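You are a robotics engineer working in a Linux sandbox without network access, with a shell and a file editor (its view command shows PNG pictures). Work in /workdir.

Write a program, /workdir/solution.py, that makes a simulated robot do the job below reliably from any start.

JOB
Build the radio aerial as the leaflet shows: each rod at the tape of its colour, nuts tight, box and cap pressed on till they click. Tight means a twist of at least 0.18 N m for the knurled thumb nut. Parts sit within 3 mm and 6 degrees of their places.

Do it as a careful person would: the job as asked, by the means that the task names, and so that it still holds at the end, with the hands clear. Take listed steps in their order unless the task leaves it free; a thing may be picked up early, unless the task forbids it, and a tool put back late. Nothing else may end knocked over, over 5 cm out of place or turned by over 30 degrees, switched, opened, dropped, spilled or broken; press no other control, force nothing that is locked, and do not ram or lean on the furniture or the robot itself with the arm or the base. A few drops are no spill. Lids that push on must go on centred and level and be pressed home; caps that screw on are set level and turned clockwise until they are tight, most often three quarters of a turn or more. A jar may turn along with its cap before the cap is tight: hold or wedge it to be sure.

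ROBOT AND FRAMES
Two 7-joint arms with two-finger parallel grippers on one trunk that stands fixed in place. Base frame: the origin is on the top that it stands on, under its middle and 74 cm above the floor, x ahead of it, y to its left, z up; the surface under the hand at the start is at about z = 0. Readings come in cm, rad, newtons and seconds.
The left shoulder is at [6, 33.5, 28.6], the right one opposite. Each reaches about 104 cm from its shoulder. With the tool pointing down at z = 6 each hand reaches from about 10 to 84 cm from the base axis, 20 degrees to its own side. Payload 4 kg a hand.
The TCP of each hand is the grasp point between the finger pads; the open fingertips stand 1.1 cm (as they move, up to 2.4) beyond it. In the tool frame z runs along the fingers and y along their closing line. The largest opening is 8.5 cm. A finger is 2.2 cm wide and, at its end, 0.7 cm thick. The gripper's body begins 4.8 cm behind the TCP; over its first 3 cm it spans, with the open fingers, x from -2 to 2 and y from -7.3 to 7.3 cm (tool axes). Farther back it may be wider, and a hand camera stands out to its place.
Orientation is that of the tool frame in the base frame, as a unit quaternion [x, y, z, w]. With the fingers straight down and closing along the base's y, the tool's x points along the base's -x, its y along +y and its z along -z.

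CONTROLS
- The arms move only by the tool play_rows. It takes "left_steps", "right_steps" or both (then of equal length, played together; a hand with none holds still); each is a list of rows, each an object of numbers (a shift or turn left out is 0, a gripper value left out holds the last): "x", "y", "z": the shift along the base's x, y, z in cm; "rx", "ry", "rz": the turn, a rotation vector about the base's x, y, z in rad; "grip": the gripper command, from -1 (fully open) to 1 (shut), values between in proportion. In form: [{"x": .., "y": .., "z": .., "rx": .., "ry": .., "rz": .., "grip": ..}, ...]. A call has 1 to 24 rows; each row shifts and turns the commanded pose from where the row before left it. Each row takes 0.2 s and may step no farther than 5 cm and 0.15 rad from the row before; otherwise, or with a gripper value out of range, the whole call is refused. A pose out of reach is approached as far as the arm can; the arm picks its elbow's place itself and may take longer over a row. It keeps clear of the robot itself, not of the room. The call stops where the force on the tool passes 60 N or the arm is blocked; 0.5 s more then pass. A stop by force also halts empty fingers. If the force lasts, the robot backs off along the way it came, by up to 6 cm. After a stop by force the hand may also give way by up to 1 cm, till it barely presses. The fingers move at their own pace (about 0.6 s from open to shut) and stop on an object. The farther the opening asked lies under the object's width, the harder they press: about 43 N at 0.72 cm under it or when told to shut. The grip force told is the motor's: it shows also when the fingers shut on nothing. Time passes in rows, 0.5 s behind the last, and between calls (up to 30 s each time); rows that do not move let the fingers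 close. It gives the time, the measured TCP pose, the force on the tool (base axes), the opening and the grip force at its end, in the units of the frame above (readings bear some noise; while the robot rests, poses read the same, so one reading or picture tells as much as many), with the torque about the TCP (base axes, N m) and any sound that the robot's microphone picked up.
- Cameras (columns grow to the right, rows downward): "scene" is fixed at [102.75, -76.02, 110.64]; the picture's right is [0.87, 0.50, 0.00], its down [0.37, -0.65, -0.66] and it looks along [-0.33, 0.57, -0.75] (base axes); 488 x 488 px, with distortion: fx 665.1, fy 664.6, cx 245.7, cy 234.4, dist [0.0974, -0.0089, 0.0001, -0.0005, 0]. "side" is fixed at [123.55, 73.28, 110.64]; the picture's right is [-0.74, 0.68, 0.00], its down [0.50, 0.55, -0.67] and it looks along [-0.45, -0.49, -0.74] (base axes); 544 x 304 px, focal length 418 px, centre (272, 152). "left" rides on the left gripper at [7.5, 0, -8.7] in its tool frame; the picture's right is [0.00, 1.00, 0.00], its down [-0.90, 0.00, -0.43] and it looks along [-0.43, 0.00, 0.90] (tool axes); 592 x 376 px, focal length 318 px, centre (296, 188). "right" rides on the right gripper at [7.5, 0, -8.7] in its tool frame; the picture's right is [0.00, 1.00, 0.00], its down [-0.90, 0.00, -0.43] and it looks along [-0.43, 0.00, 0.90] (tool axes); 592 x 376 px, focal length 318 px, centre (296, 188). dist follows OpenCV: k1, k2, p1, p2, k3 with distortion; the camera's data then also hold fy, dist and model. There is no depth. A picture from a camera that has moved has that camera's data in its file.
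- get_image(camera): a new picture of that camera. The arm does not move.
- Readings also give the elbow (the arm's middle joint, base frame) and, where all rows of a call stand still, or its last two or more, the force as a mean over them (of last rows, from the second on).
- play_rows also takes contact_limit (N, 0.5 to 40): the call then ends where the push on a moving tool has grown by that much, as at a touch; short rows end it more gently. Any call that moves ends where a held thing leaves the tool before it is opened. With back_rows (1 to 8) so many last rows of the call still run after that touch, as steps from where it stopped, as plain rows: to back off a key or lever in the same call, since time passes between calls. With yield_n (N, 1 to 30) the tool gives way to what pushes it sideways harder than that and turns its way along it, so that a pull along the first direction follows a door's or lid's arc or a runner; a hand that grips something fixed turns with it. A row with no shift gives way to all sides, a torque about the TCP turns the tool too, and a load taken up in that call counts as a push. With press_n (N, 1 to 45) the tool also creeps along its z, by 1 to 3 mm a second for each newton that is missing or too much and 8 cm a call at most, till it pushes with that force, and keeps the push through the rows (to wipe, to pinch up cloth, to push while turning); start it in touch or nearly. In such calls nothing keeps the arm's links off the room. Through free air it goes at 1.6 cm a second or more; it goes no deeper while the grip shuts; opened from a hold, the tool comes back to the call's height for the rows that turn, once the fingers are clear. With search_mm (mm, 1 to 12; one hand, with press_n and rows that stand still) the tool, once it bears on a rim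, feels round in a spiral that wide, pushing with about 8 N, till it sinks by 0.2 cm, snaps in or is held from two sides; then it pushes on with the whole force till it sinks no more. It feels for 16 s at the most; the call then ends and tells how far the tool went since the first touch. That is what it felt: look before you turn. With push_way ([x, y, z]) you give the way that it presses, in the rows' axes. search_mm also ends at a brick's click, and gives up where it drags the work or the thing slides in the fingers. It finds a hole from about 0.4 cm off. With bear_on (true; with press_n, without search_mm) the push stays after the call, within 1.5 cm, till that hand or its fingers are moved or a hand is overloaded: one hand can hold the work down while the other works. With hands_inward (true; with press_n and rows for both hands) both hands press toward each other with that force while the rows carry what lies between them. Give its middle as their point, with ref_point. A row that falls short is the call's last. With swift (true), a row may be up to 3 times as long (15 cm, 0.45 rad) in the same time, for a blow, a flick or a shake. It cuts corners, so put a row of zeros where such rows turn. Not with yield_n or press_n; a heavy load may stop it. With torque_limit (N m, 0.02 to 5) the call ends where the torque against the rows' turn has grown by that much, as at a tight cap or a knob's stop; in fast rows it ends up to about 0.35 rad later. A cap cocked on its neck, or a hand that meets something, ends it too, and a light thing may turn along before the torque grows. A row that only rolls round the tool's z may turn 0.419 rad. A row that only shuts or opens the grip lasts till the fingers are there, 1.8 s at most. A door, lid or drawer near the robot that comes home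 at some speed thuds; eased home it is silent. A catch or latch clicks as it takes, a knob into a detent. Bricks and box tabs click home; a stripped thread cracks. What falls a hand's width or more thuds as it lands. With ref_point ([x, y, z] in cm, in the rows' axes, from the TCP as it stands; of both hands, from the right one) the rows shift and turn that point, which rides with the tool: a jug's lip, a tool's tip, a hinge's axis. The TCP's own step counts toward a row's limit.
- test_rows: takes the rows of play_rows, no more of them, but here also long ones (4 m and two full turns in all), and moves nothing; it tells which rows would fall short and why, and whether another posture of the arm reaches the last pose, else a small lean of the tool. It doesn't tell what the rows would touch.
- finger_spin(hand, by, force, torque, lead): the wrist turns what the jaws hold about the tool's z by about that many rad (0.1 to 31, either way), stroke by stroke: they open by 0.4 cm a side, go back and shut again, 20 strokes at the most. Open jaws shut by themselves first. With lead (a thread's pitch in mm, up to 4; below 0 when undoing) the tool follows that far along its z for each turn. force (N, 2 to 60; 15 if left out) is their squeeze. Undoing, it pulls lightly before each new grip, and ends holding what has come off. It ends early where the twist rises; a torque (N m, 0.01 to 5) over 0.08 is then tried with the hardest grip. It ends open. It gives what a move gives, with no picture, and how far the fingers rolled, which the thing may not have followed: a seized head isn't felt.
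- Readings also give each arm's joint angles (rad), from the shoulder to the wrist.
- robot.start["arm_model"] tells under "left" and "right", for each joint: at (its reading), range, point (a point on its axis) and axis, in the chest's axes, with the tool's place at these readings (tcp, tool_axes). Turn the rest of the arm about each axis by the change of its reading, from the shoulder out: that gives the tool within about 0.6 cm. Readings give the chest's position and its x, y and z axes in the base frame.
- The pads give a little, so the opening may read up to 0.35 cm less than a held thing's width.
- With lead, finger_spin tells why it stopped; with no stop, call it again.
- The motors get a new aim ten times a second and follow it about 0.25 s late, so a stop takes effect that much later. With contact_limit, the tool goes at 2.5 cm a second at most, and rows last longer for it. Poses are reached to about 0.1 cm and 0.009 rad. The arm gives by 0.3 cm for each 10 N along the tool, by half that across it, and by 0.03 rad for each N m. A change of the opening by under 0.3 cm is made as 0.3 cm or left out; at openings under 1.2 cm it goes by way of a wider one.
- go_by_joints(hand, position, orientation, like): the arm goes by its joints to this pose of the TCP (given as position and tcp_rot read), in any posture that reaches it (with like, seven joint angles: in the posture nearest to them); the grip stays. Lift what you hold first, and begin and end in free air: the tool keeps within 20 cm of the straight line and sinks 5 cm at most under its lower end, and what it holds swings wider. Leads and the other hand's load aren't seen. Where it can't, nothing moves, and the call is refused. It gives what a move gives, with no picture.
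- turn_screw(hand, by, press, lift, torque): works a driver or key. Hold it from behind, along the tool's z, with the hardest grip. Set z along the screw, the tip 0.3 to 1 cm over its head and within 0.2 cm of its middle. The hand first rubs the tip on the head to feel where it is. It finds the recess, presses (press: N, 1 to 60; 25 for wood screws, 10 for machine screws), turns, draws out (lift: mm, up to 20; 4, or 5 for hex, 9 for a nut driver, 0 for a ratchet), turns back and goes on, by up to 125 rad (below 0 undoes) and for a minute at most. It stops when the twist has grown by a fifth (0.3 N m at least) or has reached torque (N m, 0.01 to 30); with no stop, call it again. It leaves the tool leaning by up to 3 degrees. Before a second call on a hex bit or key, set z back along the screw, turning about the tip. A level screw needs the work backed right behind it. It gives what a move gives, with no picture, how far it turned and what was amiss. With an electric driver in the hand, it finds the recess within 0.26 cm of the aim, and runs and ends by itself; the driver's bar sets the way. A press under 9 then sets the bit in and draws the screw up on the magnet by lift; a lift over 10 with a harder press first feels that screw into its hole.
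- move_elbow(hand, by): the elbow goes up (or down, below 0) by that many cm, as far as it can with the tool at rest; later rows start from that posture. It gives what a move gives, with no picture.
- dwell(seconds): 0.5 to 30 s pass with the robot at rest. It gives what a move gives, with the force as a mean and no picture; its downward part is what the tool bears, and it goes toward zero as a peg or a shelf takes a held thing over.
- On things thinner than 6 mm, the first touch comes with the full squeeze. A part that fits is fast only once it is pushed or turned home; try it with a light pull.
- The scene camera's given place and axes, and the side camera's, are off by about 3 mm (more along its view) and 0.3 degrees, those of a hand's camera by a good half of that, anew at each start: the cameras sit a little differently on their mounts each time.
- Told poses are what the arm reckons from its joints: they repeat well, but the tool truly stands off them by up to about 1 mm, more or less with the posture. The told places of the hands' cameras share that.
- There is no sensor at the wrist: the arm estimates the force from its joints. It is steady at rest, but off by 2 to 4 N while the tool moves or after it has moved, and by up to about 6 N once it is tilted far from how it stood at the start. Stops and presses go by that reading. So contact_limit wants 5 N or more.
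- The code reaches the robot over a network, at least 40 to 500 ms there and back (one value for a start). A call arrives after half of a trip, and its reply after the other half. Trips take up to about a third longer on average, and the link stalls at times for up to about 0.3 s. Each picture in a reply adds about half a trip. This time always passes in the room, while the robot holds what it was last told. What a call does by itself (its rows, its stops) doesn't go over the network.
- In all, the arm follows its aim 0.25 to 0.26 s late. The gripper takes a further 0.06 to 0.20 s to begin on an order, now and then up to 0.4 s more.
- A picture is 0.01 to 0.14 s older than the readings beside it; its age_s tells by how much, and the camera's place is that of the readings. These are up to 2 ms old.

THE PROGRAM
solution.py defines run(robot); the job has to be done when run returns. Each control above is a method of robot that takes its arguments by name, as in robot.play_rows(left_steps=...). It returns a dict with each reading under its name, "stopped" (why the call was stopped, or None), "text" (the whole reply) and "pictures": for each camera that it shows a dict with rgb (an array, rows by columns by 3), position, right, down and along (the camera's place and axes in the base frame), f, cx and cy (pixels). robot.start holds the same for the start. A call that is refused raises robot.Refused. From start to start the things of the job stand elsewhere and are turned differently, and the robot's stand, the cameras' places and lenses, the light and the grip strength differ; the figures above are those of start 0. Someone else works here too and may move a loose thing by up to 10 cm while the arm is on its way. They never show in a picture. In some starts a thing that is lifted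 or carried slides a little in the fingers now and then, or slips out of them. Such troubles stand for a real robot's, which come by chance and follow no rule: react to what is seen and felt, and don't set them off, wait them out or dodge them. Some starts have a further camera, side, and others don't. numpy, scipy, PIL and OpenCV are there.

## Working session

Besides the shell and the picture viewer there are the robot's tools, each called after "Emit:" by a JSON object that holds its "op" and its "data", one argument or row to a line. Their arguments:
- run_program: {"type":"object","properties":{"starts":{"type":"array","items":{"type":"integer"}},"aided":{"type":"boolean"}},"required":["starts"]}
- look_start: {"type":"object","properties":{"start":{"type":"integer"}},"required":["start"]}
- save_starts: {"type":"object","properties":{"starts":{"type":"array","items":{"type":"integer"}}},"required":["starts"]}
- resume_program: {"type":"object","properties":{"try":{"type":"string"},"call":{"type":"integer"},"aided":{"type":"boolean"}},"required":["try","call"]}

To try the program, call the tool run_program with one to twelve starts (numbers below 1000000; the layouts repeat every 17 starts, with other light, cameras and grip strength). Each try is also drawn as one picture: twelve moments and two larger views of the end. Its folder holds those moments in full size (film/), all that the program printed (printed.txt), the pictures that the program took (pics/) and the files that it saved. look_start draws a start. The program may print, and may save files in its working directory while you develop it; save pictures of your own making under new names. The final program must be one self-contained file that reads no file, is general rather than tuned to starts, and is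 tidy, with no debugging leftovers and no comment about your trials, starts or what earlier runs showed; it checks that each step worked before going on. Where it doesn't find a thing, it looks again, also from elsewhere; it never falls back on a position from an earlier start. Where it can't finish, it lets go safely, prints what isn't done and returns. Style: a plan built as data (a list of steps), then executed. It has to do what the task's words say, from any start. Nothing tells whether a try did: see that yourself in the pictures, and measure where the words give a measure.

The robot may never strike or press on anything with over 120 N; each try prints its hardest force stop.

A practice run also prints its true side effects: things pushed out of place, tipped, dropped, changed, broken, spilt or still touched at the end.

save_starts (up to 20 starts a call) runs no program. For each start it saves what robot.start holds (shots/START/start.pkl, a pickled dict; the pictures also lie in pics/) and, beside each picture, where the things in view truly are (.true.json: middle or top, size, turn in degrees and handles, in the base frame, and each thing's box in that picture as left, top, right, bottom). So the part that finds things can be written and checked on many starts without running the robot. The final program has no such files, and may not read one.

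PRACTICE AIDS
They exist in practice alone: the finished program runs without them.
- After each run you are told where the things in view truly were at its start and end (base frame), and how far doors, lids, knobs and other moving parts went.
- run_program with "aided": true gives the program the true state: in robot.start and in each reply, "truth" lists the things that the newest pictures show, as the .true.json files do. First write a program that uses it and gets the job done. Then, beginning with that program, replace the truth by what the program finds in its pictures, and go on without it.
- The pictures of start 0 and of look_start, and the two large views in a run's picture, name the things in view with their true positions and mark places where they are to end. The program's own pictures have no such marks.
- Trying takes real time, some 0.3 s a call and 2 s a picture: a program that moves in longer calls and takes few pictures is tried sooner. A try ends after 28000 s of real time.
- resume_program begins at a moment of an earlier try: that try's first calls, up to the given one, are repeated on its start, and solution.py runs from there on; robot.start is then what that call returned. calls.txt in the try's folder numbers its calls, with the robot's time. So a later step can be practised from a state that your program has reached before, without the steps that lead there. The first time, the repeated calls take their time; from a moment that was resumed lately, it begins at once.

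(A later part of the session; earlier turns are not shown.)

```bash
cd /workdir && cat src/50_arm.py src/60_bench.py
```

```text
# ---------------------------------------------------------------- the arms

DOWN = pose(np.diag([-1.0, 1.0, -1.0]))
UPPER_ARM, FOREARM, WRIST = 42.1, 31.4, 30.95
WIDEST = 8.5
SQUEEZE = 0.4   # how far under a part's width the fingers are told to go
TOUCH = 6.0     # N


class Trouble(Exception):
    """Something did not go as meant; the step is taken up anew."""


def tool_at(stance):
    """A stance is the tool's place, its lean from straight down (a rotation vector) and its twist."""
    return at(turn(stance[3:6]) @ turn(stance[6] * Z) @ DOWN, stance[:3])


def stances_between(a, b, stride):
    count = int(np.ceil(max(norm(b[:3] - a[:3]) / stride, (norm(b[3:6] - a[3:6]) + abs(b[6] - a[6])) / 0.14, 1e-6)))
    return list(np.linspace(a, b, count + 1)[1:])


def rows_along(stances):
    tools = [tool_at(stance) for stance in stances]
    return [dict(zip(("x", "y", "z", "rx", "ry", "rz"), map(float, [*(b - a)[:3, 3], *rotvec(b @ inverse(a))])))
            for a, b in zip(tools, tools[1:])]


class Arm:
    """One arm with its hand and camera. The readings are shared between the arms."""

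    def __init__(self, robot, name, readings):
        self.robot, self.name, self.readings = robot, name, readings
        self.side = 1 if name == "left" else -1
        self.shoulder = np.add(readings["chest position"], readings["arm_model"][name]["point"][1])
        self.clicked = False                # whether a click was heard while it pressed
        self.held = None                    # the part in the hand
        self.grasp = None                   # the tool's pose in that part's frame
        self.camera_error = np.eye(4)
        self.offset = np.zeros(3)           # from the TCP's reading to its place as the camera's data give it
        self.calibrate(readings["pictures"][name])

    @property
    def tool(self):
        return pose(Rotation.from_quat(self.readings[self.name + "_tcp_rot"]).as_matrix(),
                    self.readings[self.name + "_position"] + self.offset)

    @property
    def opening(self):
        return round(float(np.clip(self.readings[self.name + "_gripper_width"], 0, WIDEST)), 1)

    @property
    def grips(self):
        return self.readings[self.name + "_gripper_force"] > 5

    def calibrate(self, picture):
        """Finds how the camera truly sits on the hand, from where it sees the finger pads."""
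        view = View(picture)
        T, pads = view.pose @ inverse(MOUNT), make_pads(self.readings[self.name + "_gripper_width"])
        fits = [fit(pads, at(T, T[:3, 3] + view.pose[:3, :3] @ start), [view], (0.15, 0.15, 0.3, 0.002, 0.002, 0.002),
                    reaches=(6, 4, 3, 2, 2), prior=T, axes=view.pose)
                for start in itertools.product((-0.2, 0, 0.2), (-0.15, 0.15), (-0.8, -0.4, 0, 0.4, 0.8))]
        best = max(fits, key=lambda f: f.share)
        if best.share > 0.7:
            self.camera_error = inverse(T) @ best.pose
        self.take(picture)

    def take(self, picture):
        T = View(picture).pose @ inverse(MOUNT)
        self.offset = T[:3, 3] - self.readings[self.name + "_position"]
        self.view = View(picture, T @ inverse(self.camera_error) @ inverse(T), [(make_hand(self.opening, False), T)])
        self.view.tool = T
        return self.view

    def picture(self):
        return self.robot.get_image(camera=self.name)["pictures"][self.name]

    def look(self):
        return self.take(self.picture())

    def call(self, control, **arguments):
        reply = getattr(self.robot, control)(**arguments)
        self.readings.update(reply)
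        self.clicked |= any(sound in str(reply.get("heard")) for sound in ("snap", "click"))
        return reply["stopped"]

    def play(self, rows, **arguments):
        """Plays any number of rows, and tells why they were stopped, if they were."""
        for first in range(0, len(rows), 24):
            stopped = self.call("play_rows", **{self.name + "_steps": rows[first:first + 24]}, **arguments)
            if stopped:
                return stopped
        return None

    def set_opening(self, opening):
        if opening == 0 or abs(opening - self.opening) > 0.25:
            self.play([{"grip": float(np.clip(1 - 2 * opening / WIDEST, -1, 1))}])

    def wrist(self, T):
        return T[:3, 3] - WRIST * T[:3, 2] - self.shoulder

    def stance(self, T, wound=2.75):
        """The stance for a tool pose; of the twists that give it, the one nearest to being so far wound."""
        lean = swing(-Z, T[:3, 2])
        level = turn(-lean) @ T @ DOWN
        middle = np.arctan2(*self.wrist(T)[1::-1]) + self.side * wound
        return np.array([*T[:3, 3], *lean, middle + wrap(np.arctan2(level[1, 0], level[0, 0]) - middle)])

    def now(self):
        return self.stance(self.tool, np.pi - self.readings[self.name + "_joint angles"][6])

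    def elbow(self, T):
        wrist = self.wrist(T)
        far = norm(wrist)
        along = (UPPER_ARM ** 2 - FOREARM ** 2 + far ** 2) / (2 * far)
        up = Z - wrist * wrist[2] / far ** 2
        return wrist * along / far + up / norm(up) * np.sqrt(max(UPPER_ARM ** 2 - along ** 2, 0))

    def reaches(self, T, spare=0.0):
        """Whether the arm gets there with its elbow up, in front of its shoulder and away from its joints' ends."""
        wrist = self.wrist(T)
        return (27 + spare < norm(wrist) < 72.3 - spare and norm(wrist[:2]) > 23 + spare and wrist[0] > -3
                and angle(wrist - self.elbow(T), T[:3, 2]) < 1.95)

    def twists_to(self, stance):
        wrist = self.wrist(tool_at(stance))
        return -0.15 < self.side * (stance[6] - np.arctan2(wrist[1], wrist[0])) < 5.5

    def drawn_in(self, stance):
        """The stance moved level, towards or away from the shoulder, till it is in reach."""
        wrist = self.wrist(tool_at(stance))
        flat = norm(wrist[:2])
        change = np.clip(flat, 28, np.sqrt(max(71.5 ** 2 - wrist[2] ** 2, 28 ** 2))) / flat - 1
        return stance + np.pad(wrist[:2] * change, (0, 5))

    def parking(self):
        way = self.side * 0.42
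        return tool_at(np.array([*(self.shoulder[:2] + 42 * np.array([np.cos(way), np.sin(way)])), 38, 0, 0, 0, way + self.side * 1.4]))

    @property
    def contorted(self):
        joints = self.readings[self.name + "_joint angles"]
        return joints[1] < 0 or abs(joints[2]) > 1.6

    def straighten(self):
        """At the parking place, takes the usual posture with the elbow up."""
        T = self.parking()
        self.call("go_by_joints", hand=self.name, position=T[:3, 3].tolist(), like=[-0.42, 0.3, 0, 1.3, 0, 1.5, np.pi - 1.4],
                  orientation=Rotation.from_matrix(T[:3, :3]).as_quat().tolist())

    def can_follow(self, stances):
        path = [self.now()]
        for stance in stances:
            path += list(np.linspace(path[-1], stance, 2 + int(abs(stance[6] - path[-1][6]) / 2))[1:])
        return "fall short" not in self.robot.test_rows(**{self.name + "_steps": rows_along(path)})["text"]

    def follow(self, stances, stride):
        """Goes through free air along these stances, with a halt at each sharp corner."""
        rows, last, heading = [], self.now(), None
        for stance in stances:
            if norm(stance - last) > 0.01:
                corner = heading is not None and angle(heading, stance - last) > 0.9
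                rows += [{}] * corner + rows_along([last] + stances_between(last, stance, stride))
                last, heading = stance, stance - last
        stopped = self.play(rows and rows + [{}])
        self.check_hold()
        if stopped or norm(self.tool[:3, 3] - last[:3]) > 1:
            raise Trouble(f"the {self.name} arm did not get to its goal ({stopped or 'out of reach'})")

    def near(self, T):
        stance, now = self.stance(T), self.now()
        stance[6] = now[6] + wrap(stance[6] - now[6])
        return stance

    def glide(self, T, stride=2.0):
        self.follow([self.near(T)], stride)

    def rise(self, by):
        """Goes up, and draws in or leans less where that is needed to stay in reach."""
        goals = [self.drawn_in(self.now() * (1, 1, 1, lean, lean, lean, 1) + np.pad(by * Z, (0, 4))) for lean in (1, 0.8, 0.6, 0.3, 0)]
        self.follow([next((goal for goal in goals if self.reaches(tool_at(goal))), goals[-1])], 1.2)

    def creep(self, T, stride=0.3):
        """Goes to a pose close by, gently, and stops at a touch. Gives the distance that is left."""
        self.play(rows_along([self.now()] + stances_between(self.now(), self.near(T), stride)), contact_limit=TOUCH)
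        self.check_hold()
        return norm(T[:3, 3] - self.tool[:3, 3])

    def check_hold(self):
        if self.held and (not self.grips or self.opening < 0.3):
            part, self.held = self.held, None
            raise Trouble(f"the {part.kind.name} slipped out of the fingers")


# ---------------------------------------------------------------- what is known about the bench

CLOSE = 28      # a look from nearer than this tells for sure how a part lies
PLAY = 0.75     # how far the boom may seem to be from its cradle's middle, by its play and the cameras' errors


class Bench:
    """Where the boom, the leaflet and the parts are."""

    def __init__(self, boom, leaflet):
        self.boom, self.cradle, self.leaflet = boom, boom, leaflet
        self.loose = []
        self.mounted = {}       # by step: the part's pose in the boom's frame

    def aerial(self, without=None):
        return [(BOOM, self.boom), (CRADLE, self.boom)] + [(step.kind.shape, self.boom @ T) for step, T in self.mounted.items()
                                                           if step is not without]

    def fixtures(self):
        return self.aerial() + [(RACK, self.boom), (LEAFLET, self.leaflet @ shift(y=-0.7) @ LEAFLET_LEAN),
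                                (LEAFLET_STAND, self.leaflet), (POSTS, np.eye(4))]

    def footing(self, on_top):
        """The frame that tells the ground under a part: for one on top of the boom, it is raised that high."""
        return shift(z=(BOOM_TOP - BOARD_TOP) * on_top) @ levelled(self.boom)

    def blinds(self, part=None):
        """What may hide a part."""
        return self.aerial() + [other.solid for other in self.loose if other is not part and part is not None
                                and norm(other.place - part.place) < other.kind.shape.radius + part.kind.shape.radius + 2]

    def cloud(self, without=None, fixed=True):
        """Points all over what is in the way."""
        things = self.fixtures() * fixed + [part.solid for part in self.loose if part is not without]
        return np.vstack([np.zeros((0, 3))] + [apply(T, shape.skin) for shape, T in things])

    def room(self, shape, T, cloud):
        """How far a shape is from the cloud (2 at most), and how far it is above the ground."""
        local = apply(inverse(T), cloud)
        near = local[((local > shape.bounds[0] - 2) & (local < shape.bounds[1] + 2)).all(1)]
        points = apply(T, shape.points)
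        points = points[points[:, 2] < points[:, 2].min() + BOARD_TOP]
        return shape.distance(near).min(initial=2), np.min(points[:, 2] - ground(self.boom, points))

    def free_spots(self, part):
        """Places on the board with room all round, or for a rod the empty notches, each with the room that it has."""
        if part.kind.name == "rod":
            cloud = self.cloud(part, fixed=False)
            poses = [self.boom @ shift(x, 0, NOTCH_HEIGHT) for x in NOTCHES]
            return [(T[:3, 3], room) for T in poses if (room := self.room(part.kind.shape, T, cloud)[0]) > 1]
        cloud = self.cloud(part)
        cloud = cloud[cloud[:, 2] < 12][::3, :2]
        spots = apply(self.boom, grid(np.arange(-39, 20, 2), np.arange(-12, 12.1, 2), BOARD_TOP).reshape(-1, 3))
        return [(spot, room) for spot in spots if (room := norm(cloud - spot[:2]).min()) > 4]

    def track_boom(self, view, blinds=()):
        """Measures the boom anew where enough of it shows. Gives False if the picture speaks against it."""
        blinds, level = self.aerial()[1:] + list(blinds), levelled(self.boom)
        found = Fit(self.boom, 0, 0)
        for axis, span in ((1, 0.3), (0, 0.6), (1, 0.3)):
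            off = (inverse(self.cradle) @ found.pose)[axis, 3]
            starts = [found.pose] + [found.pose @ shift(*(step - off) * np.eye(3)[axis]) for step in np.arange(-span, span + 0.01, 0.15)]
            fits = [fit(BOOM, T, [view], (0.5, 0.5, 0.02, 0.001, 0.001, 0.01), blinds, (4, 3, 2, 2), prior=level) for T in starts]
            found = max(fits, key=lambda f: f.share - 0.2 * abs((inverse(level) @ f.pose)[0, 3])
                        - (norm(f.pose[:3, 3] - self.cradle[:3, 3]) > PLAY))
        much_shows = found.length > 0.9 * view.focal[0]
        if found.share < 0.5 and much_shows:
            afar = refit_boom(self.cradle, [view], blinds)
            if afar.share > 0.62:
                found, self.cradle = afar, levelled(afar.pose)
        if found.share > 0.45 and found.length > 0.35 * view.focal[0]:
            self.boom = found.pose
        return found.share > 0.45 or not much_shows

    def in_sight(self, kind, T, view, blinds):
        """The share of a part's outline that the picture can show."""
        outline = kind.shape.outline(apply(inverse(T), view.eye))
        return view.shows(apply(T, outline[:, :3]), blinds).mean()

    def credible(self, kind, found, view, colours, blinds, familiar=False):
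        """Whether a part's own edges and its colour bear out a fit. For a familiar part, clear edges will do."""
        least_share, least_fill, least_sum = kind.proof
        if kind.name == "rod":
            return found.share > least_share + 0.12 * (not familiar) and found.length > 8 * view.scale(found.pose[:3, 3])
        outline = kind.shape.outline(apply(inverse(found.pose), view.eye))
        uv, normal, length = view.trace(outline, found.pose)
        length = counted_once(uv, normal, length)
        own = view.shows(apply(found.pose, outline[:, :3]), blinds) & (sample(colours.free.astype(np.uint8), uv[:, None])[:, 0] > 0)
        if length[own].sum() < (0.35 if familiar else 0.55) * length.sum():
            return False
        miss, clear = view.snap(uv[own], normal[own], 2)
        share = np.average(clear * np.exp(-0.5 * (miss / 0.7) ** 2), weights=length[own])
        fill = colours.fill(kind, view.cover([(kind.shape, found.pose)]))
        return (share > least_share and fill > least_fill and share + 0.7 * fill > least_sum) or (familiar and share > least_share + 0.05)

    def refit(self, part, view, colours, thorough):
        """A known part's pose in a new picture, or None if it isn't there."""
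        kind, blinds, footing = part.kind, self.blinds(part), self.footing(part.place[2] > BOOM_TOP + 0.4)
        if kind.name == "rod":
            found = fit_rod(kind, part.pose, view, self.boom, blinds)
        else:
            starts = [part.pose] + (around(part.pose, 0.3, 0.15) if thorough else [])
            found = max((fit_part(kind, T, [view], footing, blinds, (5, 4, 3, 2)) for T in starts), key=merit)
            if thorough and (part.seen_from > CLOSE or found.share < 0.5):
                for leaning in (False, True):
                    other = search_part(kind, view, view.project(part.place), footing, blinds, leaning)
                    found = max(other, found, key=rank)
                    if found.share > 0.6:
                        break
        if footing[2, 3] > 0:
            colours = self.colours(view, on_top=True)
        familiar = part.seen_from <= CLOSE and norm(found.pose[:3, 3] - part.place) < 0.6
        return found if self.credible(kind, found, view, colours, blinds, familiar) else None

    def update(self, view, target=None, held=()):
        """Checks the known parts against a picture, and takes in those that are new in it."""
        colours = self.colours(view, held)
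        for part in list(self.loose):
            distance = norm(part.place - view.eye)
            shown = self.in_sight(part.kind, part.pose, view, self.blinds(part) + list(held))
            if part is not target and shown < (0.9 if part.kind.name == "rod" else 0.75):
                continue
            close = target is not None and norm(part.place - target.place) < 8 and part.seen_from > CLOSE
            found = self.refit(part, view, colours, part is target or close)
            if found is None:
                if distance < 1.5 * part.seen_from or part is target:
                    self.loose.remove(part)
            elif part is target or distance < 1.2 * part.seen_from:
                part.pose = found.pose
                part.seen_from = distance if part is target or close or distance > CLOSE else part.seen_from
        for kind in RODS.values():
            if all(known.kind is not kind for known in self.loose + list(self.mounted)) and not held:
                hidden = view.cover([self.fixtures()[0]] + self.fixtures()[-3:] + view.blinds, 2)
                found = search_rod(kind, view, hidden, self.boom, self.aerial())
                if found and found.share > 0.48:
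                    self.add(kind, found.pose, view)
        for kind in (BOX, NUT, CAP, SADDLE):
            if sum(step.kind is kind for step in self.mounted) < kind.count:
                self.discover(kind, view, colours)

    def discover(self, kind, view, colours, on_top=False):
        """Looks for new parts of a kind. A saddle has no colour of its own, so what was taken for one may prove to be another part."""
        def known():
            return [part for part in self.loose if kind is SADDLE or part.kind is not SADDLE]

        footing = self.footing(on_top)
        spots = [(pixel, view.at_height(pixel, footing[2, 3] + 2)) for _, pixel in colours.spots(kind, view.cover([part.solid for part in known()], 2))]
        spots = [(pixel, place) for pixel, place in spots if not on_top or BOOM.distance(apply(inverse(self.boom), [place]))[0] < 1.8]
        for pixel, place in spots[:6]:
            if all(part.distance_to(place) > 0.3 for part in known()):
                found = search_part(kind, view, np.array(pixel), footing, self.aerial(), leaning=on_top)
                if self.credible(kind, found, view, colours, self.aerial()) and all(part.distance_to(found.pose[:3, 3]) > 0.3 for part in known()):
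                    self.add(kind, found.pose, view)

    def colours(self, view, held=(), on_top=False):
        """The picture's colours, without what is known to be there; the boom is left in where a part may lie on it."""
        return Colours(view, self.boom, [thing for thing in self.fixtures() if not (on_top and thing[0] is BOOM)] + list(held))

    def add(self, kind, T, view):
        part = Part(kind, T, max(norm(T[:3, 3] - view.eye), CLOSE + 1))
        self.loose = [other for other in self.loose if other.kind is not SADDLE or part.distance_to(other.place) > 0.6] + [part]
```

```bash
cd /workdir && cat src/70_plan.py
```

```text
# ---------------------------------------------------------------- planning moves

STAND_OFF = 5.5     # the hand halts this far behind a grasp to look once more
CARRY = 2.8         # how high a part is lifted to be carried


@dataclass(eq=False)
class Move:
    """One hand takes a part and sets it somewhere: on its seat if final, else on the board."""
    arm: Arm
    grasp: np.ndarray       # the tool's pose in the part's frame
    width: float
    opening: float
    goal: np.ndarray
    final: bool


def backed_off(T, by):
    return T @ shift(z=-by)


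def grasps(kind, T, off_centre):
    """The ways to hold a part that lies so: the tool's pose in its frame, the width held, and a cost."""
    if not kind.round:
        lines = [(side * np.eye(3)[axis], axis) for axis in kind.closing for side in (-1, 1)]
    else:
        level = np.arctan2(T[2, 0], -T[2, 1]) if abs(T[2, 2]) < 0.99 else 0.0
        lines = [(np.array([np.cos(level + a), np.sin(level + a), 0]), 0) for a in np.arange(12) * np.pi / 6]
    for (closing, axis), pitch in itertools.product(lines, wrap(np.arange(24) * np.pi / 12)):
        way = turn(pitch * closing)[:3, :3] @ -Z
        if (T[:3, :3] @ way)[2] < -0.45:
            width, across = kind.size[axis], np.cross(closing, way)
            for depth, aside in itertools.product(kind.depths, (0, -0.55, 0.55) if off_centre else (0,)):
                place = kind.hold * Z + (depth - fingertip(width)) * way + aside * across
                cost = 0.15 * kind.closing.index(axis) + 0.2 * kind.depths.index(depth) + abs(aside)
                yield pose(np.column_stack([across, closing, way]), place), width, abs(pitch), cost


def tube_grasps(T):
    """The ways to hold a rod beside its block, from any side, so as to shift or roll it."""
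    for roll, pitch in itertools.product(np.arange(24) * np.pi / 12, (0, -0.35, 0.35)):
        for side in (-1, 1):
            grasp = turn(roll * Y) @ turn(side * np.pi / 2 * Z) @ turn(pitch * Y) @ DOWN
            if (T @ grasp)[2, 2] < -0.6:
                for along, depth in itertools.product((-3.8, 3.8, -9, 9), (0.3, 0.1)):
                    yield at(grasp, along * Y + (depth - fingertip(TUBE)) * grasp[:3, 2]), TUBE, abs(pitch), 1 + 0.1 * abs(along) - depth


class Planner:
    """Finds the moves that bring one part nearer to its seat."""

    def __init__(self, bench, arms, active, part):
        self.bench, self.arms, self.active, self.part = bench, arms, active, part
        self.cloud = bench.cloud(part)
        self.tall = self.cloud[self.cloud[:, 2] > 12][::5]
        self.refusals = Counter()       # by arm and finality: the moves that the arm turned out not to reach

    def usable(self, arm, T, lift):
        return (arm.reaches(T, 0.4) and arm.reaches(backed_off(T, STAND_OFF), 0.2) and arm.reaches(shift(z=lift) @ T, 0.2)
                and arm.twists_to(arm.stance(T)))

    def room(self, arm, T, width, opening):
        """The least room that the hand has as it comes in, closes and leaves; below 0 if it can't."""
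        least = 2.0
        for hand, back in ((opening, 0), (width, 0), (opening, 1.5), (opening, 3.5), (opening, STAND_OFF)):
            beside, above = self.bench.room(make_hand(round(hand, 1)), backed_off(T, back), self.cloud)
            least = min(least, beside - 0.15)
            if least < 0 or above < 0.18:
                return -1
        forearm = np.linspace(arm.wrist(T), arm.elbow(T), 6) + arm.shoulder
        return least if norm(forearm[:, None] - self.tall).min() > 8 else -1

    def moves(self, source, goals, final):
        """The moves from the source to one of the goals, the best first."""
        heap, rooms, order = [], {}, itertools.count()
        holds = list(grasps(self.part.kind, source, off_centre=source is self.part.pose and not final))
        if self.part.kind.name == "rod" and not final:
            holds += tube_grasps(source)
        for arm, (grasp, width, pitch, cost) in itertools.product(self.arms, holds):
            pick = source @ grasp
            if (final and pitch > 0.3) or not self.usable(arm, pick, 0):
                continue
            start = arm.stance(pick)
            cost += 1.5 * tilt(pick @ DOWN) + 0.06 * abs(start[6] - arm.now()[6]) + 0.3 * (arm is not self.active)
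            for goal in goals:
                put = goal @ grasp
                if put[2, 2] < -0.45 and self.usable(arm, put, 5):
                    rolled = abs(arm.stance(put)[6] - start[6]) * (1 if self.part.kind.name == "rod" else 0.08)
                    move = Move(arm, grasp, width, width + 1.6, goal, final)
                    heap.append((cost + (3 if final else 1) * tilt(put @ DOWN) + rolled, next(order), False, move))
        heapq.heapify(heap)
        while heap:
            cost, _, checked, move = heapq.heappop(heap)
            if self.refusals[move.arm, final] >= (5 if final else 12):
                continue
            if checked:
                yield move
                continue
            key = (move.arm, id(move.grasp))
            if key not in rooms:
                rooms[key] = max(((self.room(move.arm, source @ move.grasp, move.width, move.width + gap), gap) for gap in (1.6, 1.0, 0.7)),
                                 key=lambda found: min(found[0], 0.4) + 0.4 * found[1] * (found[0] >= 0))
            room, gap = rooms[key]
            put = shift(z=0.15 if final else 0.35) @ move.goal @ move.grasp
            if room >= 0 and self.room(move.arm, put, move.width, move.width + 0.9) >= 0:
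                move.opening = move.width + gap
                heapq.heappush(heap, (cost + 1.5 * max(0.8 - room, 0) + 0.5 * (1.6 - gap), next(order), True, move))

    def spots(self, source, seat, count):
        """Free places on the way to the seat, some way apart from each other."""
        def detour(entry):
            spot, room = entry
            hands = [arm for arm in self.arms if arm.reaches(at(DOWN, spot + 9 * Z), 2)]
            serves = any(arm.reaches(at(DOWN, seat[:3, 3] + 7 * Z), 0.2) for arm in hands)
            return (0.3 * (norm(spot - source[:3, 3]) + norm(spot - seat[:3, 3])) - 3 * min(room, 9) - 6 * len(hands) + 100 * (not serves)
                    + 2 * max(board_edge(self.bench.boom, spot)[0] + 7, 0))
        chosen = []
        for spot, _ in sorted(self.bench.free_spots(self.part), key=detour):
            if len(chosen) < count and all(norm(spot - other) > 4.5 for other in chosen):
                chosen.append(spot)
        return chosen

    def lying(self, spot, rest):
        """The part on a spot, resting so, in all the ways that it can be turned there."""
        kind, boom = self.part.kind, self.bench.boom
        if kind.name == "rod":
            return [at(boom @ rest @ twin, spot) for twin in kind.twins()]
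        return [set_down(kind, at(boom @ turn(yaw * Z) @ rest, spot), boom) for yaw in np.arange(12) * np.pi / 6]

    def rests(self, stops):
        """The ways to set the part down, if so many stops are left before its seat."""
        if self.part.kind.name == "rod":
            return [turn(roll * Y) for roll in ((0.2, -0.2) if stops == 1 else (0.79, -0.79, 1.31, -1.31))]
        return [np.eye(4)] if stops == 1 else [turn(np.pi / 2 * axis) for axis in (X, Y)]

    def as_it_lies(self, T):
        """The ways to set the part down that are most like this pose."""
        return self.rests(1) + self.rests(2) if self.part.kind.name == "rod" else [flattened(self.part.kind, inverse(self.bench.boom) @ T)]

    def routes(self, source, seat, stops, spots=None):
        """First moves of the routes that set the part down so many times before its seat."""
        if stops == 0:
            yield from self.moves(source, [seat @ twin for twin in self.part.kind.twins()], True)
            return
        for spot, rest in itertools.product(spots or self.spots(source, seat, 8 if stops == 1 else 3), self.rests(stops)):
            leads_on = {}
            for move in itertools.islice(self.moves(source, self.lying(spot, rest), False), 6):
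                if id(move.goal) not in leads_on:
                    leads_on[id(move.goal)] = any(self.routes(move.goal, seat, stops - 1, [spot]))
                if leads_on[id(move.goal)]:
                    yield move

    def is_covered(self):
        """Whether the part lies under the aerial, so that it can't be lifted."""
        cloud = np.vstack([apply(T, shape.skin) for shape, T in self.bench.aerial()])
        rooms = [self.bench.room(self.part.kind.shape, shift(z=z) @ self.part.pose, cloud)[0] for z in np.linspace(0, CARRY, 6)]
        return min(rooms) < min(rooms[0], 0) - 0.2

    def first_moves(self, seat):
        for stops in range(0 if self.is_covered() and self.slides() else 3):
            yield from self.routes(self.part.pose, seat, stops)

    def resting_places(self, arm):
        """Poses on the board in which the arm can set down the part that it holds."""
        here = arm.tool @ inverse(arm.grasp)
        for spot, rest in itertools.product(self.spots(here, here, 8), self.as_it_lies(here)):
            for goal in sorted(self.lying(spot, rest), key=lambda goal: abs(arm.stance(goal @ arm.grasp)[6] - arm.now()[6])):
                T = shift(z=0.8) @ goal @ arm.grasp
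                if T[2, 2] < -0.45 and self.usable(arm, T, 4) and self.room(arm, T, arm.opening, arm.opening + 1) >= 0:
                    yield goal

    def moves_aside(self):
        """Moves that set the part down elsewhere as it lies."""
        source = self.part.pose
        for spot, rest in itertools.product(self.spots(source, source, 8), self.as_it_lies(source)[:1]):
            if norm(spot - source[:3, 3]) > 4.5:
                yield from itertools.islice(self.moves(source, self.lying(spot, rest), False), 2)

    def slides(self):
        """Level shifts that take the part out into the open without its meeting anything, the best first."""
        part, low = self.part, self.cloud[self.cloud[:, 2] < 12, :2]
        least = min(self.bench.room(part.kind.shape, part.pose, self.cloud)[0], 0.3) - 0.1
        open_by = lambda place: min(norm(low - place[:2]).min(), 7)
        found = []
        for a in np.arange(16) * np.pi / 8:
            for far in range(1, 11):
                slide = far * np.array([np.cos(a), np.sin(a), 0])
                outside = board_edge(self.bench.boom, part.place + slide)[0]
                if (self.bench.room(part.kind.shape, shift(*slide) @ part.pose, self.cloud)[0] < least
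                        or (outside < 0) != (board_edge(self.bench.boom, part.place)[0] < 0)):
                    break
                if far > 1 and open_by(part.place + slide) > open_by(part.place) + 0.7:
                    found.append((0.15 * far + max(outside + 5, 0) - open_by(part.place + slide), slide))
        return [slide for _, slide in sorted(found, key=lambda entry: entry[0])]

    def pushes(self):
        """Ways to set the shut fingers down behind the part and push it out: the arm, the tool's pose and the shift."""
        skin, hand = apply(self.part.pose, self.part.kind.shape.skin), make_hand(0.0)
        heights = np.linspace(skin[:, 2].min() + 0.45, skin[:, 2].max() - 0.5, 3)
        leans = [np.zeros(3)] + [amount * axis for amount in (0.3, -0.3, 0.6, -0.6) for axis in (X, Y)]
        arms = sorted(self.arms, key=lambda arm: arm is not self.active)
        cloud = self.cloud[norm(self.cloud - self.part.place) < 22]

        def coming_in(T):
            return [backed_off(T, back) for back in (0, 1.5, 3, STAND_OFF)]

        def behind(T, way):
            starts = (shift(*(-back * way)) @ T for back in np.arange(1, 5, 0.25))
            return next((U for U in starts if all(hand.distance(apply(inverse(V), skin[::3])).min() > 0.25 for V in coming_in(U))), None)

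        @lru_cache(maxsize=None)
        def starts(heading):
            found = []
            for aside, height, lean, twist in itertools.product((0, 0.8, -0.8), heights, leans, (0, np.pi / 2)):
                T = shift(*self.part.place[:2], height) @ turn(heading * Z) @ shift(y=aside) @ turn(lean) @ turn(twist * Z) @ DOWN
                T = behind(backed_off(T, fingertip(0)), turn(heading * Z)[:3, 0])
                if T is not None:
                    found += [U for U in (T, T @ turn(np.pi * Z)) if all(min(self.bench.room(hand, V, cloud)) > 0.2 for V in coming_in(U))]
            return found

        for slide in self.slides():
            for T in starts(round(np.arctan2(slide[1], slide[0]), 3)):
                end = shift(*slide) @ T
                arm = next((arm for arm in arms if self.usable(arm, T, 0) and self.usable(arm, end, 0)), None)
                path = coming_in(end) + [shift(*(share * slide)) @ T for share in (0.2, 0.4, 0.6, 0.8)]
                if arm and all(min(self.bench.room(hand, U, self.cloud)) > 0.2 for U in path):
                    yield arm, T, slide
                    break


def ways(arm, goal, boom):
    """Paths of stances to a goal, from the shortest to the most roundabout."""
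    start = arm.now()
    yield [goal]
    for height in (12, 15, 19, 25, 34):
        up, down = (arm.drawn_in(np.array([*s[:2], max(s[2], height), *s[3:]])) for s in (start, goal))
        yield [up, down, goal]
        middle = (up + down) / 2
        along = apply(inverse(boom), middle[:3])[0]
        for via in (middle[:2], apply(boom, along * X)[:2], apply(boom, (min(along, -32), 4, 0))[:2]):
            yield [up, arm.drawn_in(np.array([*via, *middle[2:]])), down, goal]


def low_way(start, goal, boom, is_clear, lane):
    """A path for a load: in from the board's far edge, beside the boom if it is to take a lane, and as low as may be."""
    (x, y, _), (x_goal, _, _) = apply(inverse(boom), [start[:3], goal[:3]])
    vias = [(x, -8)] if y < -10 else []
    enter, leave = np.clip([x, x_goal], -25, 25)
    if lane and abs(enter - leave) > 6:
        side = 7.5 if y > -2 or x < -27 else -7.5
        vias += [(enter, side), (leave, side)]
    places = np.array([start[:2]] + [apply(boom, (*via, 0))[:2] for via in vias] + [goal[:2]])
    covered = np.cumsum(norm(np.diff(places, axis=0, prepend=places[:1])) + 1e-6)
    corners = [np.array([*place, *(start + (goal - start) * share)[2:]]) for place, share in zip(places, covered / covered[-1])]
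    path = np.array([start] + [stance for a, b in zip(corners, corners[1:]) for stance in stances_between(a, b, 2.0)])
    for stance in path[1:-1]:
        stance[2] = next((z for z in np.arange(4, 22, 0.6) if is_clear(np.array([*stance[:2], z, *stance[3:]]))), 22)
    apart = np.abs(np.subtract.outer(np.arange(len(path)), np.arange(len(path))))
    path[:, 2] = np.max(path[:, 2] - 2.0 * np.maximum(apart - 1, 0), axis=1)
    return list(path) + [goal]


def clear_way(bench, arm, goal, low=False):
    """The first path that keeps the hand and its load well clear of everything, or None."""
    cloud, hand = bench.cloud(), make_hand(arm.opening)

    def room(stance):
        T = tool_at(stance)
        rooms = [bench.room(hand, T, cloud)]
        if arm.held:
            rooms.append(bench.room(arm.held.kind.shape, T @ inverse(arm.grasp), cloud))
        return np.min(rooms, axis=0)

    start = arm.now()
    ends = [(stance, room(stance)) for stance in (start, goal)]

    def is_clear(stance):
        need = np.array([1.5, 2.5 if low else 5.5])
        for end, there in ends:
            need = np.minimum(need, there - 0.2 + 0.5 * max(norm(stance[:2] - end[:2]) - 2.5, 0))
        return (arm.reaches(tool_at(stance), -0.8) or norm(stance[:2] - start[:2]) < 5) and (room(stance) >= need).all()

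    lanes = () if not low else (False,) if arm.held.kind.name == "rod" else (True, False)
    for way in itertools.chain((low_way(start, goal, bench.boom, is_clear, lane) for lane in lanes), ways(arm, goal, bench.boom)):
        if all(is_clear(stance) for a, b in zip([start] + way, way) for stance in stances_between(a, b, 1.5)):
            return way
    return None


def outlooks(bench, arms, liked, points, distance, variety=0):
    """Arms and tool poses from which the hand's camera shows all the points, the handiest first."""
    middle, cloud, found = points.mean(0), bench.cloud(), []
    blinds = bench.fixtures()[-3:] + bench.aerial()[:2] * (distance < 30)
    for arm, yaw, pitch, above in itertools.product(arms, np.arange(12) * np.pi / 6 + 0.2 * variety, (0, 0.22, 0.44, -0.2), (0.08, 0.3)):
        T = turn(yaw * Z) @ turn(pitch * Y) @ DOWN
        T = at(T, middle - apply(T @ MOUNT, distance * np.array([0, -np.sin(above), np.cos(above)])))
        stance = arm.stance(T)
        if arm.reaches(T, 0.5) and arm.twists_to(stance):
            view = arm.view.moved(T @ MOUNT, [(make_hand(WIDEST if distance > 30 else 6.0, False), T)])
            behind = apply(inverse(bench.boom), view.at_height(view.project(middle + (2 * Z - 1.5 * bench.boom[:3, 1])), 0))
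            change = stance - arm.now()
            cost = (0.04 * norm(change[:3]) + 0.25 * abs(change[6]) * (variety == 0) + 0.7 * abs(pitch) + 1.5 * (arm is not liked)
                    + 4 * abs(angle(view.eye - middle, Z) - 0.25) + 0.6 * max(-BOARD_HALF[1] - 4 - behind[1], 0)
                    + np.sin(yaw + 2.4 * variety) * (variety > 0) + 6 * (1 - view.shows(points, blinds, 10).mean()))
            found.append((cost, arm, T))
    for _, arm, T in sorted(found, key=lambda entry: entry[0]):
        beside, above = bench.room(make_hand(WIDEST), T, cloud)
        if beside > 1.5 and above > 6:
            yield arm, T
```

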